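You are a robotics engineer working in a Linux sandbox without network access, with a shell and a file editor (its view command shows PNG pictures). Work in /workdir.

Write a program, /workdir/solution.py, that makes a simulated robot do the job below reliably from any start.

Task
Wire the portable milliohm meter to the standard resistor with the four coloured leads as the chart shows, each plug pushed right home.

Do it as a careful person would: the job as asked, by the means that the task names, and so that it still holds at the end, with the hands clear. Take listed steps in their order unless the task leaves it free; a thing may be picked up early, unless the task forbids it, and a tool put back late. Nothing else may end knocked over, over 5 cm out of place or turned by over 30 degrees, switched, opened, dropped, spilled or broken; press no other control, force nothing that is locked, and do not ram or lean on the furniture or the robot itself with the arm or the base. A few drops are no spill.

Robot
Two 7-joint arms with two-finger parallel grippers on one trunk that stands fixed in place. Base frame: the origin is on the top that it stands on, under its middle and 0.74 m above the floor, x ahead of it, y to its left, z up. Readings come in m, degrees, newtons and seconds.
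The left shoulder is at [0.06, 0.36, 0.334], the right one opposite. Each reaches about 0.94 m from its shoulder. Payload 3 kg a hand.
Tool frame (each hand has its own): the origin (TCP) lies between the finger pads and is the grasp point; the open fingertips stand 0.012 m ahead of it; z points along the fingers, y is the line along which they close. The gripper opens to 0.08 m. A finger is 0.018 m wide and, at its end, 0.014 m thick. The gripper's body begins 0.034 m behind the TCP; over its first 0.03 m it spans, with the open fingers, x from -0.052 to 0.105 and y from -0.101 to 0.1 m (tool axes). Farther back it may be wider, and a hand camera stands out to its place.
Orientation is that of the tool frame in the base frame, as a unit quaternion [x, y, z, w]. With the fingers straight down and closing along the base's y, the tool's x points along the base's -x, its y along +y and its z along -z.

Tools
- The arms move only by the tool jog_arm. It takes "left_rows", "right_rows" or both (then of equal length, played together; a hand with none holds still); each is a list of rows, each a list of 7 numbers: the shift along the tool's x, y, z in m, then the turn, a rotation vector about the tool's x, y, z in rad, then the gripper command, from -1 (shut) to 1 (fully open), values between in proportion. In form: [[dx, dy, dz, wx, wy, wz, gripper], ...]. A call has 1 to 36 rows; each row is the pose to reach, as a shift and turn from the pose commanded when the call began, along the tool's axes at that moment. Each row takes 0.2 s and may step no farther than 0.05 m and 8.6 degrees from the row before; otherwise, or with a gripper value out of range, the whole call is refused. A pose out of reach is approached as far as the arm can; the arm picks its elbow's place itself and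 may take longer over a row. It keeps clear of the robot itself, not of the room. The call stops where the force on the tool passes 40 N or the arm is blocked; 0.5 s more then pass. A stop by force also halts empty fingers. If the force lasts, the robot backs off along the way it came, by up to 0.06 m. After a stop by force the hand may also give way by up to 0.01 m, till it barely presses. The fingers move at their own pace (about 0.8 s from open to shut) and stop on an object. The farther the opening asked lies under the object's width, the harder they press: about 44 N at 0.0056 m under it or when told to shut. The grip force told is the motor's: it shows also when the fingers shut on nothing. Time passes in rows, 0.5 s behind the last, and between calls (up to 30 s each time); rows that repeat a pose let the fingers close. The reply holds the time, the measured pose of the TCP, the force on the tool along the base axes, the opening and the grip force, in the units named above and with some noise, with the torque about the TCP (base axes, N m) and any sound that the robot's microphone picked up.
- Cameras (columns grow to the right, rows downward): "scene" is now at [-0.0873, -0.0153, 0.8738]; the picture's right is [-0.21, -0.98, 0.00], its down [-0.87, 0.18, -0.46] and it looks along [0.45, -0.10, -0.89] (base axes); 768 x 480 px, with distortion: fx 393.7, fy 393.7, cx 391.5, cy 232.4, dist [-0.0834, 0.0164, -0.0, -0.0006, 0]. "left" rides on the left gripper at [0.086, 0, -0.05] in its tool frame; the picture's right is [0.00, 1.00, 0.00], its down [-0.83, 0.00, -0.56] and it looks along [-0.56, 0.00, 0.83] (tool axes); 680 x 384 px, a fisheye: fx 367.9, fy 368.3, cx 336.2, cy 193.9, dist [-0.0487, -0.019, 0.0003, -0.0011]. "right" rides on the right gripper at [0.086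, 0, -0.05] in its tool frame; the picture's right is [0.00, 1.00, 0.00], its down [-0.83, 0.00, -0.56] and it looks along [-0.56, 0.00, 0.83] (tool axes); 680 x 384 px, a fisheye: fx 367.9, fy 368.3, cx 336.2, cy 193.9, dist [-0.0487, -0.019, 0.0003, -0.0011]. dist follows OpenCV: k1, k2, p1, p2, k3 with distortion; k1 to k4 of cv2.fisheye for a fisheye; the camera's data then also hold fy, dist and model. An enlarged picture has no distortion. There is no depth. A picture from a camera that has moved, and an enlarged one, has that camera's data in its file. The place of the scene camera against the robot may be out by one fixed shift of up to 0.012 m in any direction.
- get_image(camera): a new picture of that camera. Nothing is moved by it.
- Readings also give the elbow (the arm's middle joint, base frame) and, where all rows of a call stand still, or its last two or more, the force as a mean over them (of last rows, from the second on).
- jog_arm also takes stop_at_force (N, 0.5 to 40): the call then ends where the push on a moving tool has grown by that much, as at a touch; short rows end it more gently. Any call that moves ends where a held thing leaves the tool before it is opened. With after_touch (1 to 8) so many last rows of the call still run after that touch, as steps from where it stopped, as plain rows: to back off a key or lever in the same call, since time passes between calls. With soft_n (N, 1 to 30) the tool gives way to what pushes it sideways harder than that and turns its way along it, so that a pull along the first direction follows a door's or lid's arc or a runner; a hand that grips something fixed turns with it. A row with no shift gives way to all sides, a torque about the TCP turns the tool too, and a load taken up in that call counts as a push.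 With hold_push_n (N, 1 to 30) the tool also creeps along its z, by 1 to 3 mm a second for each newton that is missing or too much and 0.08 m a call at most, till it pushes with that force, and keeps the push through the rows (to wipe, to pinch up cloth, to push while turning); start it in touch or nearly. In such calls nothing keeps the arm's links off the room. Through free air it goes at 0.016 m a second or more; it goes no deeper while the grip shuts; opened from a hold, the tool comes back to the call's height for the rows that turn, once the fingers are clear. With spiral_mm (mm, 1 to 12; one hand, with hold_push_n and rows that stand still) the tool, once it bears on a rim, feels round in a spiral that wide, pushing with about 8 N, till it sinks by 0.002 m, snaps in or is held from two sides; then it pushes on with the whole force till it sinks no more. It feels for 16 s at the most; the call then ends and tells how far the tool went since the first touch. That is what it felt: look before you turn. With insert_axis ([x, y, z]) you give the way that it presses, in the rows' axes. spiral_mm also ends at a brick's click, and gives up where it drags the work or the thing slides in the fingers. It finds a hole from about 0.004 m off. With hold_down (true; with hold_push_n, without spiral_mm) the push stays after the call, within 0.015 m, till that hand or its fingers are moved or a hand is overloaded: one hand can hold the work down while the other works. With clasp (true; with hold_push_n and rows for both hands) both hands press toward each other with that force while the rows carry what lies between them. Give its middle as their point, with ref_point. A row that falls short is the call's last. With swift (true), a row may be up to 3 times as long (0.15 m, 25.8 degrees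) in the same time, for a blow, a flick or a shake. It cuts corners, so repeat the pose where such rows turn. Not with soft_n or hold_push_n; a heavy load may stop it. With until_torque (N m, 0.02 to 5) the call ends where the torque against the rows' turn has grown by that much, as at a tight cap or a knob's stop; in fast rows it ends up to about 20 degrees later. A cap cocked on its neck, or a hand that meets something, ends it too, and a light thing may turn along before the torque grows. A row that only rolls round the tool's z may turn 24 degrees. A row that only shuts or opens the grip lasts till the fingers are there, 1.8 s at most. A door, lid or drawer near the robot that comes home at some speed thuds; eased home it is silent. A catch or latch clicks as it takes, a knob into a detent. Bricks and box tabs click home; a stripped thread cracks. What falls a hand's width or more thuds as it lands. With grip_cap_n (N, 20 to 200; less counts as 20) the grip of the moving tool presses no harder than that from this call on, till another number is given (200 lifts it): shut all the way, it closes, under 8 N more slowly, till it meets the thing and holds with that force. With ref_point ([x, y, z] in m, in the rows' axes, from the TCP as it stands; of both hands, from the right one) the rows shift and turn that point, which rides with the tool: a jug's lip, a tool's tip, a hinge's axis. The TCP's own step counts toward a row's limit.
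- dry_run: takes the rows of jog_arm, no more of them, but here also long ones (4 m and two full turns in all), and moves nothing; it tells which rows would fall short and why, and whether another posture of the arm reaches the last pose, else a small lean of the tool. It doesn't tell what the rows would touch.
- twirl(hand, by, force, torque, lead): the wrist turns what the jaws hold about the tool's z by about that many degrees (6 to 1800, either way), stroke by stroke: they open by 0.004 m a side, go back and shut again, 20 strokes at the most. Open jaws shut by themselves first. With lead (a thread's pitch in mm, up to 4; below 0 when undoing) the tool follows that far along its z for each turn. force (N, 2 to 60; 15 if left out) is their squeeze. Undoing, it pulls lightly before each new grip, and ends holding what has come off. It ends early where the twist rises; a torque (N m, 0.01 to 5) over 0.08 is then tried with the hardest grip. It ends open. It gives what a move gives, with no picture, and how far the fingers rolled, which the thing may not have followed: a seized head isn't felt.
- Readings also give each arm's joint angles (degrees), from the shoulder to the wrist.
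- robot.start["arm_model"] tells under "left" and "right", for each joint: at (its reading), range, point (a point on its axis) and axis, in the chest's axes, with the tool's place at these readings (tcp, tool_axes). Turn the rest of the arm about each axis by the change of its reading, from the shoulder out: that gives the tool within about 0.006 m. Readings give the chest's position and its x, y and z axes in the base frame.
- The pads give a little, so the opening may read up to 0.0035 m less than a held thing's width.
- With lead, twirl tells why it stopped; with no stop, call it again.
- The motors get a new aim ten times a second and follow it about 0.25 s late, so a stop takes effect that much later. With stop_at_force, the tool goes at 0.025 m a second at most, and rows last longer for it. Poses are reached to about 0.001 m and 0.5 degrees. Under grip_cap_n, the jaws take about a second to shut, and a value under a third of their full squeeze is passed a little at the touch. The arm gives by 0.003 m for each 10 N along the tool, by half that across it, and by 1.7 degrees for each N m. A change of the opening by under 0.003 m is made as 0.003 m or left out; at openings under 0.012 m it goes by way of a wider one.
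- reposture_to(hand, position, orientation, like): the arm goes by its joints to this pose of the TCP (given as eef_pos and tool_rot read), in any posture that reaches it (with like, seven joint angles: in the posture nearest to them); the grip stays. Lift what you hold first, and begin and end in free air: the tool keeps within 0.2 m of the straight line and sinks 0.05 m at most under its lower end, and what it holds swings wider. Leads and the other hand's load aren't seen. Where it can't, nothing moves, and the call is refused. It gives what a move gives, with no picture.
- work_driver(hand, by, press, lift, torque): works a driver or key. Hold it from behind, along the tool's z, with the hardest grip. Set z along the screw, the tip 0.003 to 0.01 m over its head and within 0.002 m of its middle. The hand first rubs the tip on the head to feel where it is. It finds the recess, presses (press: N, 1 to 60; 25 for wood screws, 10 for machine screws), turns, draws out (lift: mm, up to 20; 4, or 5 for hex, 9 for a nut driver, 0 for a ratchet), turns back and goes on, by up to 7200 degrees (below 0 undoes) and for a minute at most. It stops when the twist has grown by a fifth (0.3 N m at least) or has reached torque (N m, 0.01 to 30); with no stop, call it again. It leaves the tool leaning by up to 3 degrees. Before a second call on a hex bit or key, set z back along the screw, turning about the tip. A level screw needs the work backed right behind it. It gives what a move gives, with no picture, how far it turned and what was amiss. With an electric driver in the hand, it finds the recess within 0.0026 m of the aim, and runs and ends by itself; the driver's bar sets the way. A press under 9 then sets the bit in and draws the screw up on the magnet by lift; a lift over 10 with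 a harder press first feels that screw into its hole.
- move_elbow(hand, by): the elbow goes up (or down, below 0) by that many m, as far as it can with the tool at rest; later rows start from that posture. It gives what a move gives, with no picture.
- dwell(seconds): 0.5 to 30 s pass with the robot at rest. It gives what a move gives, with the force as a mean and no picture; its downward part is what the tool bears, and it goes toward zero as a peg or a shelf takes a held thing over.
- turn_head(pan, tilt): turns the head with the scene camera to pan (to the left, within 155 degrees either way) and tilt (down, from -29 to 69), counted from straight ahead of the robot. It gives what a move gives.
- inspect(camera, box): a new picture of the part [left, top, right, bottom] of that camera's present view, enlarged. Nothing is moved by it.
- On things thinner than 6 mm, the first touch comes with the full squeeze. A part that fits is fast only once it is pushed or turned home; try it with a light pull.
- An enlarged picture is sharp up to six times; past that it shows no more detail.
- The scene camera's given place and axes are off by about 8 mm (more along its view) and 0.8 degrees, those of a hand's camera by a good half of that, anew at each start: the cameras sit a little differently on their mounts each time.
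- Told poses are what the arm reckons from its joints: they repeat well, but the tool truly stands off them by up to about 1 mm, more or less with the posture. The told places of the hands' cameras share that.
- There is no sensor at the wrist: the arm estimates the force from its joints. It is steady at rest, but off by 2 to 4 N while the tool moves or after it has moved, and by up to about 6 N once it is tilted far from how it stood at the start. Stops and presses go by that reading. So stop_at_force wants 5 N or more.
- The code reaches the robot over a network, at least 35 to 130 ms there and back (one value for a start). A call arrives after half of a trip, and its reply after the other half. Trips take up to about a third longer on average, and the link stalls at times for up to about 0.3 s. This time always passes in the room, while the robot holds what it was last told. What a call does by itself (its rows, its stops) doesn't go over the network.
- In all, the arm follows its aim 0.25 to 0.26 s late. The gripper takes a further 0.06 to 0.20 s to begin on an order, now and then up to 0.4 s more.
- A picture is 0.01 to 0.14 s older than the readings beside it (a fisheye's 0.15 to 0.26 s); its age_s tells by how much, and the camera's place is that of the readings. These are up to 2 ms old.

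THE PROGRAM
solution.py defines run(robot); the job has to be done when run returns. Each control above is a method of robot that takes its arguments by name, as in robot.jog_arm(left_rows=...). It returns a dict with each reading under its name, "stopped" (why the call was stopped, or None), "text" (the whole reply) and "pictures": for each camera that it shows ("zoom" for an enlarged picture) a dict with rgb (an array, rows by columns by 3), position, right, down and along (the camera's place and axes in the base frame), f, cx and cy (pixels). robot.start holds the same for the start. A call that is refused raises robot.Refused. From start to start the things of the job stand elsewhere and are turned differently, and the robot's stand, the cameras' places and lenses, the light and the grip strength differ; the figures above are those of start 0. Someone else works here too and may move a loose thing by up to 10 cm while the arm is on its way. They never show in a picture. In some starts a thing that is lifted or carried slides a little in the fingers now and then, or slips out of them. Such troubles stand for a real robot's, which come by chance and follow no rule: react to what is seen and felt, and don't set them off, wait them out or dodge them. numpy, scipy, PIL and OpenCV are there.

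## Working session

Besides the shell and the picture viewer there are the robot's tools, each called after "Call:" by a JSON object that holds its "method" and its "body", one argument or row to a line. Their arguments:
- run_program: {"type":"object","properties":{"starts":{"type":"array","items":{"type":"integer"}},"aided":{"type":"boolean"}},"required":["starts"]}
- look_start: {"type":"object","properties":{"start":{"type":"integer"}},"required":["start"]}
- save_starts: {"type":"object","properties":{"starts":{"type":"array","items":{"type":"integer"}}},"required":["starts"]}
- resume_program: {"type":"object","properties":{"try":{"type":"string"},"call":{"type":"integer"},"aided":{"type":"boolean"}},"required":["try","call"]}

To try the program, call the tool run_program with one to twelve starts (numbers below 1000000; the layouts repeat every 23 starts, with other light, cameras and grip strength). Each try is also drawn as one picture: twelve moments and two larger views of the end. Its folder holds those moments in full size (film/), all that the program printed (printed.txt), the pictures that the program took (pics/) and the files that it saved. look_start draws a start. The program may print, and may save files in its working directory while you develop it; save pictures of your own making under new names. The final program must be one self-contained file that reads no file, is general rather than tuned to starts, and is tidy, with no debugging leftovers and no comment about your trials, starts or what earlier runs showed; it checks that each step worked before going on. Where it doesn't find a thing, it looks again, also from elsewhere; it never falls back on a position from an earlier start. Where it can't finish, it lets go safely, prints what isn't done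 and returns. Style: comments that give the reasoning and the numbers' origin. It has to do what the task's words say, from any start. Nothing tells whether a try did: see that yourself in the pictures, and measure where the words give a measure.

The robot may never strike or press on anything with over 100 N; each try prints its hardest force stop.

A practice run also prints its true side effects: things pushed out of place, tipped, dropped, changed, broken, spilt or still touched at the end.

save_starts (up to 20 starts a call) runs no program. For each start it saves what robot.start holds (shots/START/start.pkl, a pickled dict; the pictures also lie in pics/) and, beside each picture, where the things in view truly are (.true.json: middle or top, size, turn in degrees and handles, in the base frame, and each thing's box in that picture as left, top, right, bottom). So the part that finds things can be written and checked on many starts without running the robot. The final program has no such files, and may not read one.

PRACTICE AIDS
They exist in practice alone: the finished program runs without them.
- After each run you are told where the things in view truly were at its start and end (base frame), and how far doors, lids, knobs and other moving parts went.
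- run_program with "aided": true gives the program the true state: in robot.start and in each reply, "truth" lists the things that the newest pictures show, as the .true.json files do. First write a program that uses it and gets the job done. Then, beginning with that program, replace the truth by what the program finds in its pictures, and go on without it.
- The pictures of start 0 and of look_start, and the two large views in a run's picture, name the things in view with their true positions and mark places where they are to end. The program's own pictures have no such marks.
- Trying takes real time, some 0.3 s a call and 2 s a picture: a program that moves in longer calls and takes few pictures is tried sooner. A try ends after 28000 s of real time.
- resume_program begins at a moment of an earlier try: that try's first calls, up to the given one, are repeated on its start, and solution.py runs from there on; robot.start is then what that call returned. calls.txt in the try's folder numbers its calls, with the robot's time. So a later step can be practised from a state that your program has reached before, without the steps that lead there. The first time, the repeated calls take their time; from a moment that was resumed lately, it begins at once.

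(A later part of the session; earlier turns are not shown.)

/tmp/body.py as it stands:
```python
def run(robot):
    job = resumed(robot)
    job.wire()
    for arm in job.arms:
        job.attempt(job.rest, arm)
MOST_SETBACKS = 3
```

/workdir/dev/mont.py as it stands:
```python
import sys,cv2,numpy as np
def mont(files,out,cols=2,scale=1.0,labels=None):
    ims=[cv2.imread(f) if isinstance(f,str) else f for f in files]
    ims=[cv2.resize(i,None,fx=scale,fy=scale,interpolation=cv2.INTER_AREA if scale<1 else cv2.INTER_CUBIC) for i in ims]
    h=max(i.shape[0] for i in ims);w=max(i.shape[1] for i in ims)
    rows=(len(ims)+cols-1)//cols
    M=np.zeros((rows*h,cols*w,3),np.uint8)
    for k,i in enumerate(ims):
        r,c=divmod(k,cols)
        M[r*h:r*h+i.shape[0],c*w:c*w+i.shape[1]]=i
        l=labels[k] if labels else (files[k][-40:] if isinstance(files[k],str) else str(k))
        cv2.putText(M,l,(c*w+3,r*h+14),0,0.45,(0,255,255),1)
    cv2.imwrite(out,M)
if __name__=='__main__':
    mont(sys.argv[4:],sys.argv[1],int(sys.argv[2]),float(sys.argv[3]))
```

```bash
cd /workdir; sed -n 262,322p src/60_job.py; cat src/40_arms.py
```

```text
                     key=lambda socket: np.linalg.norm(socket - near))
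        places = [Plug(colour, anchor + distance * heading(sign * bearing) + BODY_HALF_WIDTH * UP,
                       level_axes(heading(sign * (bearing + 35.0))))
                  for bearing in (70, 55, 85, 100) for distance in (0.35, 0.31, 0.38) for sign in (1, -1)]
        return sorted(places, key=lambda place: self.drawback(place) + 5 * np.linalg.norm(place.middle - near))

    def lay_down(self):
        target, grasp = self.in_hand
        arm = grasp.arm
        straight = Grasp(arm, grasp.turn - grasp.skew, grasp.tilt, grasp.off_body)
        self.rest(self.other(arm))
        for place in self.parking_places(target.colour, target.middle):
            pose = shifted(straight.pose(place), 0.003 * UP)
            if straight.is_open(self.bench, place, 0.01):
                self.bench.travel(arm, pose)
                if arm.reaches(pose):
                    if not arm.feel(shifted(pose, 0.02 * UP), 15.0, 0.02):
                        arm.feel(pose, 6.0)
                    break
        self.let_go(arm)
        self.lift(arm)

    def let_go(self, arm):
        """Opens the fingers and draws them back along their length."""
        self.in_hand = None
        arm.grip(0.022)
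        arm.move(drawn_back(arm.pose(), 0.04))

    def pick(self, colour):
        """Takes a plug so that it fits a socket; one that lies badly for that is moved first.
        Gives the arm, and the plug in its tool frame."""
        for _ in range(4):
            target, grasp = self.approach(colour)
            arm = grasp.arm
            if isinstance(target, Cord):
                self.tow(target, grasp)
                continue
            self.take(self.look_closely(arm, target), grasp)
            if grasp.fits_socket:
                held = grasp.holding(colour)
                return arm, held.on_edge() if arm.reading("width") > WIDEST_FLAT else held
            self.awkward_places.append(target.middle)
            self.lay_down()
        raise Setback(f"the {colour} plug does not come to lie where it can be taken")

    # ------------------------------------------------------------------------ plugging in

    def carry_first(self, arm, colour, end):
        """Carries a lead's first plug. The lead is lifted right off the bench, where it comes free of
        the others and untwists; its second plug is then set down in the open."""
        start = arm.pose()
        place = self.parking_places(colour, start[:3])[0]
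        # The cord arches out of the plug, and hangs 8 cm from the TCP.
        over = np.array([*(place.tip - 0.08 * heading(end[3]))[:2], HANGING_HEIGHT, end[3], 0.0])
        self.bench.travel(arm, shifted(start, TRAVEL_HEIGHT * UP),
                          np.array([*(start + over)[:2] / 2, HANGING_HEIGHT, 0.7 * start[3] + 0.3 * end[3], 10.0]))
        self.bench.travel(arm, over)
        # Touching down stops the plug's swing; the cord is then paid out the way it is to lie.
        arm.move(shifted(over, -0.11 * UP), step=0.02)
        #@ self.arms[0].robot.get_image(camera="scene"); print("HANG", place.middle, round(yaw_of(-place.axis)), over, round(self.drawback(place), 1))
        self.bench.travel(arm, shifted(over, -0.22 * place.axis - 0.2 * UP), end)


# ---------------------------------------------------------------------------- arms

# A hand's pose is (x, y, z, yaw, tilt): the TCP, the direction toward which the hand leans, and
# by how many degrees. The fingers always close along a level line. With a tilt above 0 the
# camera is on the upper side.
DOWN = np.diag([-1.0, 1.0, -1.0])
CAMERA_PLACE = np.array([0.086, 0.0, -0.05])
CAMERA_SIGHT = unit([-0.56, 0.0, 0.83])
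CAMERA_DOWN_TILT = 34.0
FULL_OPENING = 0.08
# A little under the limits of a row, since the commanded pose is known only as it is measured.
ROW_STEP = 0.045
ROW_TURN = 8.0
# 22 rows turn by under 180 degrees, where a rotation vector is still unambiguous.
CALL_ROWS = 22
# Within this distance of its shoulder, and this high, a swinging hand passes short of the chart.
SWING_RADIUS, SWING_HEIGHT = 0.50, 0.27
# Wrist to shoulder (m): the elbow meets its stops at 0.21 and 0.72.
LEAST_STRETCH, EASY_STRETCH, MOST_STRETCH = 0.222, 0.29, 0.69


def block(xs, ys, zs):
    """Points at most 15 mm apart that fill a box."""
    ticks = [np.linspace(low, high, 2 + int((high - low) / 0.015)) for low, high in (xs, ys, zs)]
    return np.array(list(itertools.product(*ticks)))


# The hand's bulk in the tool frame: the fingers opened for a plug, the gripper's body, the box
# behind it, the camera and the wrist.
HULL = np.concatenate([
    block((-0.008, 0.008), (-0.026, 0.026), (-0.034, 0.011)),
    block((-0.022, 0.022), (-0.101, 0.101), (-0.107, -0.035)),
    block((-0.052, -0.022), (-0.030, 0.030), (-0.082, -0.046)),
    block((0.022, 0.0965), (-0.025, 0.025), (-0.083, -0.0503)),
    block((-0.050, 0.050), (-0.050, 0.050), (-0.140, -0.110)),
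    block((-0.070, 0.070), (-0.060, 0.060), (-0.260, -0.140))])


def tool_axes(pose):
    return Rotation.from_euler("ZY", pose[3:], degrees=True).as_matrix() @ DOWN


def pose_with(local, place, yaw, tilt):
    """The hand pose that puts the tool-frame point local at place."""
    pose = np.array([0.0, 0.0, 0.0, yaw, tilt])
    pose[:3] = place - tool_axes(pose) @ local
    return pose


def viewpoint(target, distance, yaw, tilt):
    """The hand pose whose camera looks at target from that distance."""
    return pose_with(CAMERA_PLACE + distance * CAMERA_SIGHT, np.asarray(target), yaw, tilt)


def shifted(pose, shift):
    return pose + np.append(shift, (0.0, 0.0))


def drawn_back(pose, distance):
    return shifted(pose, -distance * tool_axes(pose)[:, 2])


class Setback(Exception):
    """A step did not work; the caller may put things right and try again."""


class Arm:
    """One arm with its gripper and camera. Both arms share one dict of the latest readings."""

    def __init__(self, robot, readings, side):
        self.robot, self.readings, self.side = robot, readings, side
        self.sign = 1.0 if side == "left" else -1.0
        chest = np.array(readings["chest position"])
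        bases = {hand: chest + robot.start["arm_model"][hand]["point"][0] for hand in ("left", "right")}
        self.base = bases[side]
        # What of the robot stands on the bench: the arms' feet and the head's mast, with their radii.
        self.columns = [(bases["left"], 0.09), (bases["right"], 0.09), (chest, 0.05)]
        self.mount = np.zeros(6)
        self.opening = FULL_OPENING
        self.lens = robot.start["pictures"][side]
        self.heard_snap = False
        self.settled = False

    def reading(self, name):
        return np.array(self.readings[f"{self.side}_{name}"], float)

    def pose(self):
        """The measured pose. The last joint tells which whole turn its yaw is in."""
        place = self.reading("eef_pos")
        axes = Rotation.from_quat(self.reading("tool_rot")).as_matrix()
        yaw = wrap(yaw_of(axes[:, 1]) - 90.0,
                   yaw_of(place - self.base) + self.sign * self.reading("joint angles")[6])
        return np.array([*place, yaw, np.degrees(np.arctan2(-axes[:, 2] @ heading(yaw), -axes[2, 2]))])

    def is_at(self, goal):
        miss = self.pose() - goal
        # After a hard push, an arm that is stretched far ends its next move up to 10 mm short.
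        return np.linalg.norm(miss[:3]) < 0.014 and np.abs(wrap(miss[3:])).max() < 4.0

    def easy_yaw(self, place, yaw):
        """That direction, in the whole turn nearest the middle of the last joint's range (-45)."""
        return wrap(yaw, yaw_of(place - self.base) - 45.0 * self.sign)

    def stretch(self, pose):
        """How far the wrist is from the shoulder in that pose, with the elbow up. The lengths
        are the arm model's: TCP to last joint, its offset from the wrist, and the upper arm."""
        fingers = tool_axes(pose)[:, 2]
        joint = pose[:3] - 0.207 * fingers - self.base
        to_elbow = 0.32 * UP - joint
        return np.linalg.norm(joint + 0.088 * unit(to_elbow - (to_elbow @ fingers) * fingers))

    def is_cramped(self, pose):
        """Whether the hand would meet one of the columns. From 0.2 m up, the shoulders jut out."""
        points = pose[:3] + HULL @ tool_axes(pose).T
        return any(np.any(np.hypot(*(points - place).T[:2]) < radius + 0.05 * (points[:, 2] > 0.2))
                   for place, radius in self.columns)

    def bearing(self, pose):
        """The direction from the shoulder to the last joint."""
        return yaw_of(pose[:3] - 0.207 * tool_axes(pose)[:, 2] - self.base)

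    def can_take(self, pose):
        # Down at the bench, the wrist meets its stops once the fingers point 35 degrees outward.
        outward = tool_axes(pose)[:, 2] @ heading(self.bearing(pose))
        # More than 0.1 m past the robot's middle, the forearm comes too near the other arm.
        return (outward < 0.58 and self.sign * pose[1] > -0.1
                and LEAST_STRETCH < self.stretch(pose) < MOST_STRETCH and not self.is_cramped(pose))

    def roomy(self, pose):
        """That pose, moved until the elbow is well off its stop and the hand clear of the robot."""
        while self.stretch(pose) < EASY_STRETCH:
            pose = shifted(pose, 0.01 * heading(yaw_of(pose[:3] - self.base)))
        while self.is_cramped(pose):
            pose = shifted(pose, (0.01, 0.0, 0.0))
        return pose

    def path(self, goals, step=ROW_STEP, turn=ROW_TURN):
        poses = [self.pose()]
        for goal in goals:
            change = goal - poses[-1]
            count = max(1.0, np.linalg.norm(change[:3]) / step, np.linalg.norm(change[3:]) / turn)
            poses += list(np.linspace(poses[-1], goal, int(np.ceil(count)) + 1)[1:])
        return poses[1:]

    def rows(self, poses):
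        place = self.reading("eef_pos")
        axes = Rotation.from_quat(self.reading("tool_rot")).as_matrix()
        return [np.concatenate([(pose[:3] - place) @ axes,
                                Rotation.from_matrix(axes.T @ tool_axes(pose)).as_rotvec()])
                for pose in poses]

    def arguments(self, rows):
        grip = 2.0 * self.opening / FULL_OPENING - 1.0
        return {f"{self.side}_rows": [[*map(float, row), grip] for row in rows]}

    def jog(self, rows, **options):
        reply = self.robot.jog_arm(**self.arguments(rows), **options)
        self.readings.update(reply)
        self.heard_snap |= "snap" in reply["text"]
        self.settled = False
        return reply

    def settle(self):
        """A picture is a quarter of a second old, so one taken right after a move is off by up to 4 mm."""
        if not self.settled:
            self.readings.update(self.robot.dwell(seconds=0.5))
        self.settled = True

    def raise_elbow(self):
        """Over many rows the elbow wanders aside, until the shoulder meets its stop."""
        if abs((self.reading("elbow") - self.base) @ heading(self.bearing(self.pose()) + 90.0)) > 0.17:
            self.readings.update(self.robot.move_elbow(hand=self.side, by=0.2))
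            self.settled = False

    def reaches(self, *goals):
        poses = self.path(goals, 4 * ROW_STEP, 4 * ROW_TURN)
        return "every row is in reach" in self.robot.dry_run(**self.arguments(self.rows(poses)))["text"]

    def move(self, *goals, step=ROW_STEP):
        """Goes through free air by way of the goals, and checks that it has arrived."""
        poses = self.path(goals, step)
        for part in np.array_split(poses, -(-len(poses) // CALL_ROWS)):
            if np.linalg.norm(self.rows(part[:1])[0] / ([0.05] * 3 + [0.15] * 3), np.inf) > 1.0:
                break
            stopped = self.jog(self.rows(part))["stopped"]
            if stopped:
                raise Setback(f"the {self.side} arm {stopped}")
        if not self.is_at(goals[-1]):
            self.settle()
        if not self.is_at(goals[-1]):
            raise Setback(f"the {self.side} arm fell short of its goal")

    def drawn_in(self, pose):
        reach = max(np.hypot(*(part[:3] - self.base)[:2]) for part in (pose, drawn_back(pose, 0.207)))
        return self.roomy(shifted(pose, max(SWING_HEIGHT - pose[2], 0.0) * UP
                                  - max(reach - SWING_RADIUS, 0.0) * heading(self.bearing(pose))))

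    def swing(self, goal):
        """Takes the empty hand from one high pose to another by its joints, with the elbow on top.
        The hand goes in an arc, so it is drawn in for that; one of over 90 degrees takes two calls."""
        start, end = self.drawn_in(self.pose()), self.drawn_in(goal)
        if not self.is_at(start):
            self.move(start)
        stops = [end]
        if abs(self.bearing(end) - self.bearing(start)) > 90.0:
            ahead = self.base + 0.36 * heading((self.bearing(end) + self.bearing(start)) / 2)
            stops.insert(0, np.array([*ahead, (start[3] + end[3]) / 2, 0.0]))
        for stop in stops:
            bearing = self.bearing(stop)
            posture = [-self.sign * bearing, 0.0, 0.0, 135.0, 0.0, 80.0, self.sign * (stop[3] - bearing)]
            try:
                self.readings.update(self.robot.reposture_to(
                    hand=self.side, position=stop[:3].tolist(), like=[float(angle) for angle in posture],
                    orientation=Rotation.from_matrix(tool_axes(stop)).as_quat().tolist()))
                self.settled = False
            except self.robot.Refused:
                self.move(stop)
            if self.readings["stopped"]:
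                raise Setback(f"the {self.side} arm {self.readings['stopped']}")
        if not self.is_at(goal):
            self.move(goal)

    def feel(self, goal, force, step=0.005):
        """Goes slowly toward goal; tells whether it touched something on the way."""
        return bool(self.jog(self.rows(self.path([goal], step)), stop_at_force=force)["stopped"])

    def grip(self, opening):
        """Opens or shuts the fingers where they are; gives the opening that they reach."""
        self.opening = opening
        self.jog(np.zeros((2, 6)))
        return float(self.reading("width"))

    def look(self, points=None, margin=0.0):
        """A picture from the hand's camera; enlarged, if points (with a margin in m) are given."""
        self.settle()
        if points is None:
            return View(self.robot.get_image(camera=self.side)["pictures"][self.side], self.mount)
        axes = Rotation.from_quat(self.reading("tool_rot")).as_matrix()
        along = axes @ CAMERA_SIGHT
        wide = View({**self.lens, "position": self.reading("eef_pos") + axes @ CAMERA_PLACE,
                     "right": axes[:, 1], "down": np.cross(along, axes[:, 1]), "along": along}, self.mount)
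        return View(enlarge(self.robot, self.side, wide, points, margin), self.mount)


def enlarge(robot, camera, wide, points, margin):
    """The enlarged picture of that part of the wide view which holds the points and a margin."""
    corners = margin * np.concatenate([wide.axes.T[:2], -wide.axes.T[:2]])
    pixels = wide.project(np.reshape(points, (-1, 1, 3)) + corners).reshape(-1, 2)
    low = np.clip(pixels.min(0), 0, wide.size - 40)
    high = np.clip(pixels.max(0), low + 40, wide.size)
    return robot.inspect(camera=camera, box=[int(v) for v in (*low, *high)])["pictures"]["zoom"]
```

```bash
cd /workdir; cat src/50_bench.py src/55_grasps.py; cat dev/mk.sh dev/t34.py; cat dev/sum.sh
```

```text
# ---------------------------------------------------------------------------- bench

# The rest of the kit in the frame of the meter as it was laid out: the board under it, and the
# chart that leans back from the board's far edge.
BOARD_MIDDLE, BOARD_HALF = (0.055, -0.090), (0.160, 0.220)
CHART_MIDDLE, CHART_HALF, CHART_HEIGHT = (0.320, -0.020), (0.097, 0.240), 0.265
SEATED_TOP = PANEL_HEIGHT + 0.042
# With the TCP this high, a held plug passes over the arches of the cords that are plugged in.
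TRAVEL_HEIGHT = 0.21


class Bench:
    """What stands where on the bench, and which sockets have their plugs."""

    def __init__(self, panels):
        self.panels = dict(panels)
        self.kit = panels["meter"]
        self.seated = set()

    def socket(self, name):
        return on_panel(self.panels[SOCKETS[name][0]], SOCKETS[name][2])

    def middle(self):
        return np.mean([self.socket(name) for name in SOCKETS], 0)

    def free(self, names):
        return [name for name in names if name not in self.seated]

    def follow(self, view, panel):
        """Takes over a panel's new pose, if the view shows its free sockets more than 3 mm off."""
        names = self.free(name for name in SOCKETS if SOCKETS[name][0] == panel)
        if not names:
            return

        def shift(pose):
            return max(np.linalg.norm(on_panel(pose, SOCKETS[name][2]) - self.socket(name)) for name in names)

        before = self.panels[panel]
        collars = [collar for collar in find_collars(view, before, (0.15, 0.19)) if is_bare(view, collar[0])]
        pose = min(panel_poses(collars, names, before[2]), key=shift, default=before)
        if shift(pose) > 0.003:
            self.panels[panel] = pose

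    def sockets_seen(self, view, middle, reach):
        """The sockets round middle that the view shows in their places, each with how far off it seems."""
        return {name: place - self.socket(name) for place, _ in find_collars(view, middle, (reach, reach))
                for name in SOCKETS if np.linalg.norm(place - self.socket(name)) < 0.008}

    def bare_sockets(self, view, panel):
        return {name for name, offset in self.sockets_seen(view, self.panels[panel], 0.1).items()
                if is_bare(view, self.socket(name) + offset)}

    def beside_board(self, sign, distance):
        """The y of a line that far from the board's left (sign 1) or right edge; 0 gives its middle."""
        return on_panel(self.kit, BOARD_MIDDLE)[1] + sign * (BOARD_HALF[1] + distance)

    def height(self, points, margin=0.0, loose=()):
        """The top of whatever stands within margin of these points; loose are plugs lying about."""
        def local(pose):
            return (points[..., :2] - pose[:2]) @ turn2d(pose[2])

        def within(flat, half):
            return np.all(np.abs(flat) < np.add(half, margin), -1)

        on_chart = local(self.kit) - CHART_MIDDLE
        slope = ramp(on_chart[..., 0] + margin, -CHART_HALF[0], CHART_HALF[0] - 0.01)
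        tops = [BOARD_HEIGHT * within(local(self.kit) - BOARD_MIDDLE, BOARD_HALF),
                CHART_HEIGHT * slope * within(on_chart, CHART_HALF)]
        tops += [PANEL_HEIGHT * within(local(pose), PANEL_HALF[name]) for name, pose in self.panels.items()]
        tops += [SEATED_TOP * within(points[..., :2] - self.socket(name)[:2], BODY_HALF_WIDTH)
                 for name in self.seated]
        tops += [(plug.middle[2] + BODY_HALF_WIDTH)
                 * within(local([*plug.middle[:2], yaw_of(plug.axis)]), (BODY_HALF_LENGTH, BODY_HALF_WIDTH))
                 for plug in loose]
        return np.max(tops, 0)

    def clearance(self, pose, margin, loose=()):
        """How far the hand could sink from that pose."""
        points = pose[:3] + HULL @ tool_axes(pose).T
        return float(np.min(points[:, 2] - self.height(points, margin, loose)))

    def holds(self, pose):
        """Whether the hand stays this side of the chart's back; machines stand behind the bench."""
        return np.max(pose[0] + HULL @ tool_axes(pose)[0]) < on_panel(self.kit, CHART_MIDDLE)[0] + CHART_HALF[0] + 0.05

    def aloft(self, arm, pose):
        """The pose over this one in which the hand is free to travel."""
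        pose = arm.roomy(shifted(pose, max(TRAVEL_HEIGHT - pose[2], 0.0) * UP))
        return shifted(pose, max(0.03 - self.clearance(pose, 0.02), 0.0) * UP)

    def travel(self, arm, *goals):
        """Lifts the hand and takes it over the goals in turn."""
        poses = [arm.pose(), *arm.path(goals, 3 * ROW_STEP, 3 * ROW_TURN)]
        arm.move(*[self.aloft(arm, pose) for pose in poses])
        arm.raise_elbow()


# ---------------------------------------------------------------------------- grasps

# A plug lying flat is taken near its rear, with the hand leaning over its cord. It then points
# 40 degrees off the fingers, and stands upright once the hand leans that much the other way. With
# more tilt the gripper would meet the bench, with much less its camera would later meet the panel.
BEST_TILT, LEAST_TILT = 50.0, 43.0
GRASP_BACK = 0.011
GRASP_OPENING = 0.024
# Closing fingers turn a plug into line; from further askew, they also squeeze it toward their tips.
MOST_SKEW = 12.0
# Where the pads bear on a held plug (tool frame); it turns about this point when it slips.
PAD_CONTACT = np.array([-0.004, 0.0, 0.007])


class Grasp:
    """A way for an arm to take a lying plug: with that tilt, turned by that much from leaning over
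    the cord, and that far off the body toward the pin. Those that do not fit a socket serve to
    move the plug to a better place."""

    def __init__(self, arm, turn=0.0, tilt=BEST_TILT, off_body=0.0):
        self.arm, self.turn, self.tilt, self.off_body = arm, turn, tilt, off_body
        self.skew = wrap(2.0 * turn) / 2.0
        self.fits_socket = abs(turn) <= MOST_SKEW and tilt >= LEAST_TILT and not off_body
        self.opening = GRASP_OPENING + 0.0006 * max(abs(self.skew) - MOST_SKEW, 0.0)

    def pose(self, plug):
        place = plug.middle + (self.off_body - GRASP_BACK * self.fits_socket) * plug.axis
        # The fingers' lowest corner (12 mm ahead of the TCP, 9 mm aside) stays 1 mm off the top.
        place[2] += heading(self.tilt) @ (0.012, 0.009, 0.0) + 0.001 - BODY_HALF_WIDTH
        return np.array([*place, self.arm.easy_yaw(place, yaw_of(-plug.axis) + self.turn), self.tilt])

    def is_open(self, bench, plug, margin, loose=()):
        """Whether the hand can come down on the plug in this way."""
        pose = self.pose(plug)
        return (self.arm.can_take(shifted(pose, 0.04 * UP)) and bench.holds(pose)
                and bench.clearance(pose, margin + (self.opening - GRASP_OPENING) / 2, loose) > 0.001)

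    def cost(self, plug):
        """Lowest for a straight grasp that fits a socket, well within the arm's reach."""
        stretch = self.arm.stretch(shifted(self.pose(plug), 0.04 * UP))
        if self.fits_socket:
            detour = (BEST_TILT - self.tilt) / 5
        else:
            detour = 3.5 + self.tilt / 50 + abs(wrap(self.turn)) / 360 + 100 * abs(self.off_body)
        return detour + abs(self.skew) / 10 + 30 * max(0.26 - stretch, 0.0) + 10 * max(stretch - 0.5, 0.0)

    def has_caught(self, target, opening):
        """Whether fingers that have shut to that opening hold the target and no cord with it."""
        if isinstance(target, Cord):
            return THINNEST_CORD < opening < THICKEST_CORD
        widest = WIDEST_FLAT * np.abs(target.axes[2, 1:]).sum()
        return (THINNEST_CORD if self.off_body else NARROWEST_FLAT) < opening < widest

    def holding(self, colour):
        """The plug in the tool frame, as it lies in the fingers once they have turned it into line."""
        lying = Plug(colour, np.zeros(3), np.eye(3))
        pose = self.pose(lying)
        pose[3] -= self.skew
        return lying.into(pose[:3], tool_axes(pose))


def all_grasps(arms):
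    turns = np.add.outer((0.0, 180.0), (0.0, -MOST_SKEW, MOST_SKEW, -25.0, 25.0, -40.0, 40.0)).ravel()
    # Where no finger gets beside the body, the pin or the cord just behind the boot may be free.
    return [Grasp(*choice) for choice in itertools.product(
        arms, turns, (BEST_TILT, LEAST_TILT, 25.0, 0.0), (0.0, 0.026, -0.034))]


def pitch_of(held):
    """The angle between a held plug and the fingers."""
    return float(np.degrees(np.arctan2(held.axis[0], held.axis[2])))


def turned_in_hand(held, angle):
    turn = Rotation.from_euler("y", angle, degrees=True).as_matrix()
    return held.out_of(PAD_CONTACT - turn @ PAD_CONTACT, turn)
#!/bin/bash
# usage: mk.sh [extra files]; builds the practice solution.  mk.sh final: the clean one
cd /workdir
if [ "$1" = final ]; then cat src/[0-9]*.py | grep -v '^ *#@' > solution.py
else cat src/[0-9]*.py "$@" dev/wrap.py | sed 's/^\( *\)#@ /\1/' > solution.py; fi
python3 -m py_compile solution.py && wc -l solution.py
from lib import *
low=[]
for run in sorted(sum([glob.glob(p) for p in sys.argv[1:]],[])):
    fs=sorted(glob.glob(run+'/x*.pkl'),key=lambda f:int(os.path.basename(f)[1:].split('_')[0])); last={}; kit=None
    for f in fs:
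        d=load(f)
        if d['bench']: kit=d['bench']['kit']
        for t in d.get('truth') or []:
            if 'test lead' in t['name']:
                c=np.array(t['corners']); r=np.hypot(c[:,0]-.06,abs(c[:,1])-.36); last[t['name'][0]]=(r.min(),c[c[:,0].argmin()],c[:,0].max()); low.append((round(float(r.min()),3),tuple(c[r.argmin()].tolist())))
    if kit is not None: print(run[8:],kit[:2].round(2),' '.join('%s r%.3f (%3d %4d %3d) b%d |'%(k,v[0],*(1000*(v[1]-[kit[0],kit[1],0])),1000*(v[2]-kit[0])) for k,v in sorted(last.items())))
print(sorted(set(low))[:25])
#!/bin/bash
# usage: sum.sh NNN  -> one line per plug
cd /workdir
for d in runs/$1_start*; do echo "--- $d"; grep "=====\|^SEEN\|^LEFT\|^Setb\|^GAP\|^SIDE\|^REFUSED\|^Traceback\|Error\|^Not done\|^WALL\|^TOW\|^PLOUGH\|^SNAG\|leant\|^MOVED\|^OUT" $d/printed.txt | sed -E 's/array//g; s/ +/ /g; s/[()]//g; s/\x27//g; s/\[ /[/g; s/ \]/]/g' | uniq | tr '\n' ';' | sed 's/=====/\n/g' | cut -c1-${2:-420}; echo; done
```

```bash
cd /workdir/dev; cat lib.py; cat wrap.py; cat mkres.py; python3 t34.py '../runs/032*'; ls ../runs | tail -40 | tr '\n' ' '
```

```text
import glob,pickle,time,sys,os
for f in sorted(glob.glob('/workdir/src/[0-9]*.py')): exec(compile(open(f).read(),f,'exec'))
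np.set_printoptions(precision=4,suppress=True,linewidth=200)
def load(f): return pickle.load(open(f,'rb'))
from mont import mont
def true_plugs(truth):
    out=[]
    for t in truth:
        if 'banana' in t['name']:
            a=heading(t['yaw']-90.0); out.append((t['name'].split()[0],np.array(t['centre'])-0.008*a,a,t))
    return out
def loadx(f):
    f=f[:-4]; d=load(f+'.pkl'); d['pic']['rgb']=cv2.imread(f+'.png')[:,:,::-1].copy(); d['view']=View(d['pic'],d['mount']); return d
def tplugs(truth, colour=None):
    out = []
    for t in truth or []:
        if 'banana' in t['name'] and (colour is None or t['name'].startswith(colour)):
            tl = np.radians(t['tilt']); a = heading(t['yaw'] - 90.0) * np.sin(tl) - UP * np.cos(tl)
            p = Plug(t['name'].split()[0], np.array(t['centre']) - 0.008 * a, level_axes(a), 1.0); p.t = t; out.append(p)
    return out


# ======================= practice-only wrapper =======================
import pickle, time, traceback, os, sys
np.set_printoptions(precision=4, suppress=True, linewidth=220)
class Spy:
    def __init__(s, robot):
        s.r = robot; s.start = robot.start; s.Refused = robot.Refused; s.n = 0; s.t0 = time.time()
        s.truth = robot.start.get('truth'); s.state = {k: v for k, v in robot.start.items() if k not in ('pictures', 'truth')}
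    def __getattr__(s, name):
        def call(**k):
            f = sys._getframe(1); tag = ''
            while f is not None and not tag:
                if isinstance(f.f_locals.get('self'), Job): tag = f.f_code.co_name
                f = f.f_back
            t = time.time()
            try: r = getattr(s.r, name)(**k)
            except s.Refused as e:
                s.n += 0; print('REFUSED', name, tag, str(e)[:200], {a: b for a, b in k.items() if 'rows' not in a}); raise
            s.n += 1
            if 'left_eef_pos' in r: s.state.update({a: b for a, b in r.items() if a not in ('pictures', 'truth')})
            head = '#%d %s/%s t=%s w=%.0f' % (s.n, tag, name[:4], s.state.get('t'), time.time() - s.t0)
            if name in ('jog_arm', 'reposture_to', 'move_elbow'):
                for h in ('left', 'right'):
                    if h + '_rows' in k or k.get('hand') == h:
                        ex = [l[:150] for l in r['text'].split('\n') if l.startswith(('heard', 'the ', 'stopped')) or 'short' in l]
                        print(head, h[0], len(k.get(h + '_rows', [])), {a: b for a, b in k.items() if a.endswith(('force', '_n', 'mm'))} or '', r[h + '_eef_pos'], 'F', r[h + '_contact_force'], 'w', r[h + '_width'], 'q', [round(v) for v in r[h + '_joint angles']], ex or '')
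            elif name == 'dry_run':
                print(head, r['text'][:160].replace('\n', ' | '))
            elif name in ('get_image', 'inspect'):
                s.truth = r.get('truth')
                p = dict(list(r['pictures'].values())[0])
                f = 'x%03d_%s_%s' % (s.n, k['camera'], tag)
                cv2.imwrite(f + '.png', p['rgb'][:, :, ::-1])
                p.pop('rgb')
                arm = ARMS.get(k['camera']); b = JOBS[0].bench if JOBS else None
                pickle.dump(dict(pic=p, truth=s.truth, state=dict(s.state), mount=arm.mount if arm else np.zeros(6), mounts={h: a.mount for h, a in ARMS.items()}, bench=dict(vars(b)) if b else None), open(f + '.pkl', 'wb'))
                print(head, f)
                if s.truth and NOW and tag not in ('calibrate', 'find_kit'):
                    print('      T', ' | '.join('%s %d %d' % (t['centre'], wrap(t['yaw'] + 90), t['tilt']) for t in s.truth if t['name'].startswith(NOW[0] + ' ban')))
            else:
                print(head, r.get('stopped'))
            return r
        return call
ARMS = {}; JOBS = []; NOW = []
def _hook(cls, name, before=None, after=None):
    old = getattr(cls, name)
    def new(me, *a, **k):
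        if before: before(me, *a)
        out = old(me, *a, **k)
        if after: after(me, *a)
        return out
    setattr(cls, name, new)
_hook(Arm, '__init__', after=lambda me, *a: ARMS.__setitem__(me.side, me))
_hook(Job, '__init__', after=lambda me, *a: JOBS.append(me))
_hook(Job, 'connect', before=lambda me, colour, *a: NOW.insert(0, colour))
_run = run
def run(robot):
    global SPY
    SPY = Spy(robot)
    try:
        _run(SPY)
    except Exception:
        print(traceback.format_exc())
    print('WALL %.0f SIM %s' % (time.time() - SPY.t0, SPY.state.get('t'))); print(' ' * 3000)
"""usage: mkres.py out.py body.py pkl...   builds a resume stub; the state is chosen by the robot's time"""
import sys,pickle,numpy as np
st=[]
for f in sys.argv[3:]:
    d=pickle.load(open(f,'rb')); b=d['bench']
    st.append((d['state']['t'],{k:v.tolist() for k,v in d['mounts'].items()},{k:np.array(v).tolist() for k,v in b['panels'].items()},sorted(b['seated'])))
open(sys.argv[1],'w').write('''
STATES = %r
def resumed(robot):
    robot.start['arm_model']={'left':{'point':[[0.06,0.36,0]]},'right':{'point':[[0.06,-0.36,0]]}}
    robot.start['pictures']={h: robot.get_image(camera=h)['pictures'][h] for h in ('left','right')}
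    t, mounts, panels, seated = min(STATES, key=lambda s: abs(s[0]-robot.start['t']))
    job = Job(robot)
    job.bench = Bench({k: np.array(v) for k, v in panels.items()}); job.bench.seated = set(seated)
    for arm in job.arms:
        arm.mount = np.array(mounts[arm.side]); arm.opening = 0.0 if arm.reading('width') < 0.015 else float(min(arm.reading('width'), 0.08))
    job.sides = dict(red=1, yellow=1, green=-1, black=-1)
    return job
''' % (st,) + open(sys.argv[2]).read())
032_start25 [0.32 0.05] b r0.254 (-142 -160  46) b29 | g r0.271 (-64  -43 127) b-28 | r r0.320 (-47   67 145) b29 | y r0.326 (-167  -67  54) b-28 |
032_start27 [ 0.32 -0.05] b r0.157 (-159 -185  82) b31 | g r0.212 (-104  -64  97) b-27 | r r0.234 (-152  -82 129) b31 | y r0.224 (-118 -132  77) b-25 |
032_start28 [ 0.27 -0.1 ] b r0.105 (-136 -167  35) b31 | g r0.161 (-71  -45 116) b-27 | r r0.216 (-64   29 144) b31 | y r0.180 (-177  -81  54) b-27 |
032_start29 [0.32 0.  ] b r0.240 (-136 -153  34) b30 | g r0.241 (-68  -43 126) b-28 | r r0.274 (-136 -114 118) b30 | y r0.252 (-175 -122  45) b-35 |
032_start30 [ 0.27 -0.1 ] b r0.138 (-69 -253 107) b28 | g r0.170 (-80  -46 112) b-28 | r r0.223 (-68   32 131) b30 | y r0.147 (-124 -139  73) b-26 |
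032_start33 [0.27 0.05] b r0.226 (-153 -190  68) b30 | g r0.240 (-135 -180  15) b-28 | r r0.286 (-78   55 130) b29 | y r0.299 (-151  -85  22) b-28 |
032_start42 [ 0.27 -0.1 ] b r0.073 (-141 -227 192) b30 | g r0.113 (-93 -262 101) b-27 | r r0.210 (-85   58  96) b31 | y r0.168 (-171  -70  37) b-27 |
032_start44 [ 0.27 -0.1 ] b r0.107 (-131 -184  64) b29 | g r0.120 (-163 -124  35) b-28 | r r0.182 (-99 -112  83) b30 | y r0.165 (-80 -153 128) b-27 |
032_start51 [ 0.27 -0.1 ] b r0.105 (-141 -177  54) b31 | g r0.121 (-86 -274 107) b-27 | r r0.254 (-63   36 142) b31 | y r0.174 (-151  -68  10) b-27 |
032_start53 [ 0.27 -0.1 ] b r0.165 (-131 -112  80) b29 | g r0.122 (-173 -127  38) b-27 | r r0.178 (-106 -112  96) b30 | y r0.168 (-114 -119  30) b-27 |
032_start65 [ 0.27 -0.1 ] b r0.116 (-146 -161  47) b30 | g r0.113 (-93 -263 105) b-27 | r r0.253 (-82   88  97) b30 | y r0.170 (-156  -64  17) b-27 |
032_start67 [ 0.27 -0.1 ] b r0.104 (-139 -164  47) b30 | g r0.122 (-155 -127  26) b-27 | r r0.177 (-113 -109  73) b30 | y r0.170 (-158  -96  17) b-28 |
[(0.072, (0.124, -0.326, 0.186)), (0.073, (0.124, -0.325, 0.186)), (0.073, (0.125, -0.327, 0.192)), (0.073, (0.125, -0.326, 0.187)), (0.073, (0.125, -0.326, 0.192)), (0.08, (0.116, -0.303, 0.178)), (0.089, (0.113, -0.288, 0.172)), (0.097, (0.153, -0.389, 0.049)), (0.1, (0.158, -0.382, 0.118)), (0.1, (0.158, -0.381, 0.118)), (0.101, (0.158, -0.384, 0.115)), (0.102, (0.136, -0.428, 0.022)), (0.102, (0.157, -0.327, 0.134)), (0.103, (0.124, -0.279, 0.055)), (0.103, (0.156, -0.323, 0.13)), (0.103, (0.16, -0.334, 0.114)), (0.104, (0.137, -0.29, 0.047)), (0.104, (0.14, -0.293, 0.042)), (0.104, (0.156, -0.321, 0.128)), (0.104, (0.156, -0.32, 0.128)), (0.104, (0.158, -0.326, 0.134)), (0.105, (0.125, -0.278, 0.054)), (0.105, (0.14, -0.292, 0.036)),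 (0.105, (0.141, -0.293, 0.042)), (0.105, (0.146, -0.421, 0.026))]
022_start20 022_start22 022_start5 022_start8 023_start12 023_start8 024_start11 024_start21 024_start7 024_start8 025_start0 025_start1 025_start11 025_start13 025_start17 025_start19 025_start21 025_start3 025_start5 025_start7 025_start8 025_start9 026_start13 027_start21 028_start5 029_start5 030_start13 031_start21 032_start25 032_start27 032_start28 032_start29 032_start30 032_start33 032_start42 032_start44 032_start51 032_start53 032_start65 032_start67 
```

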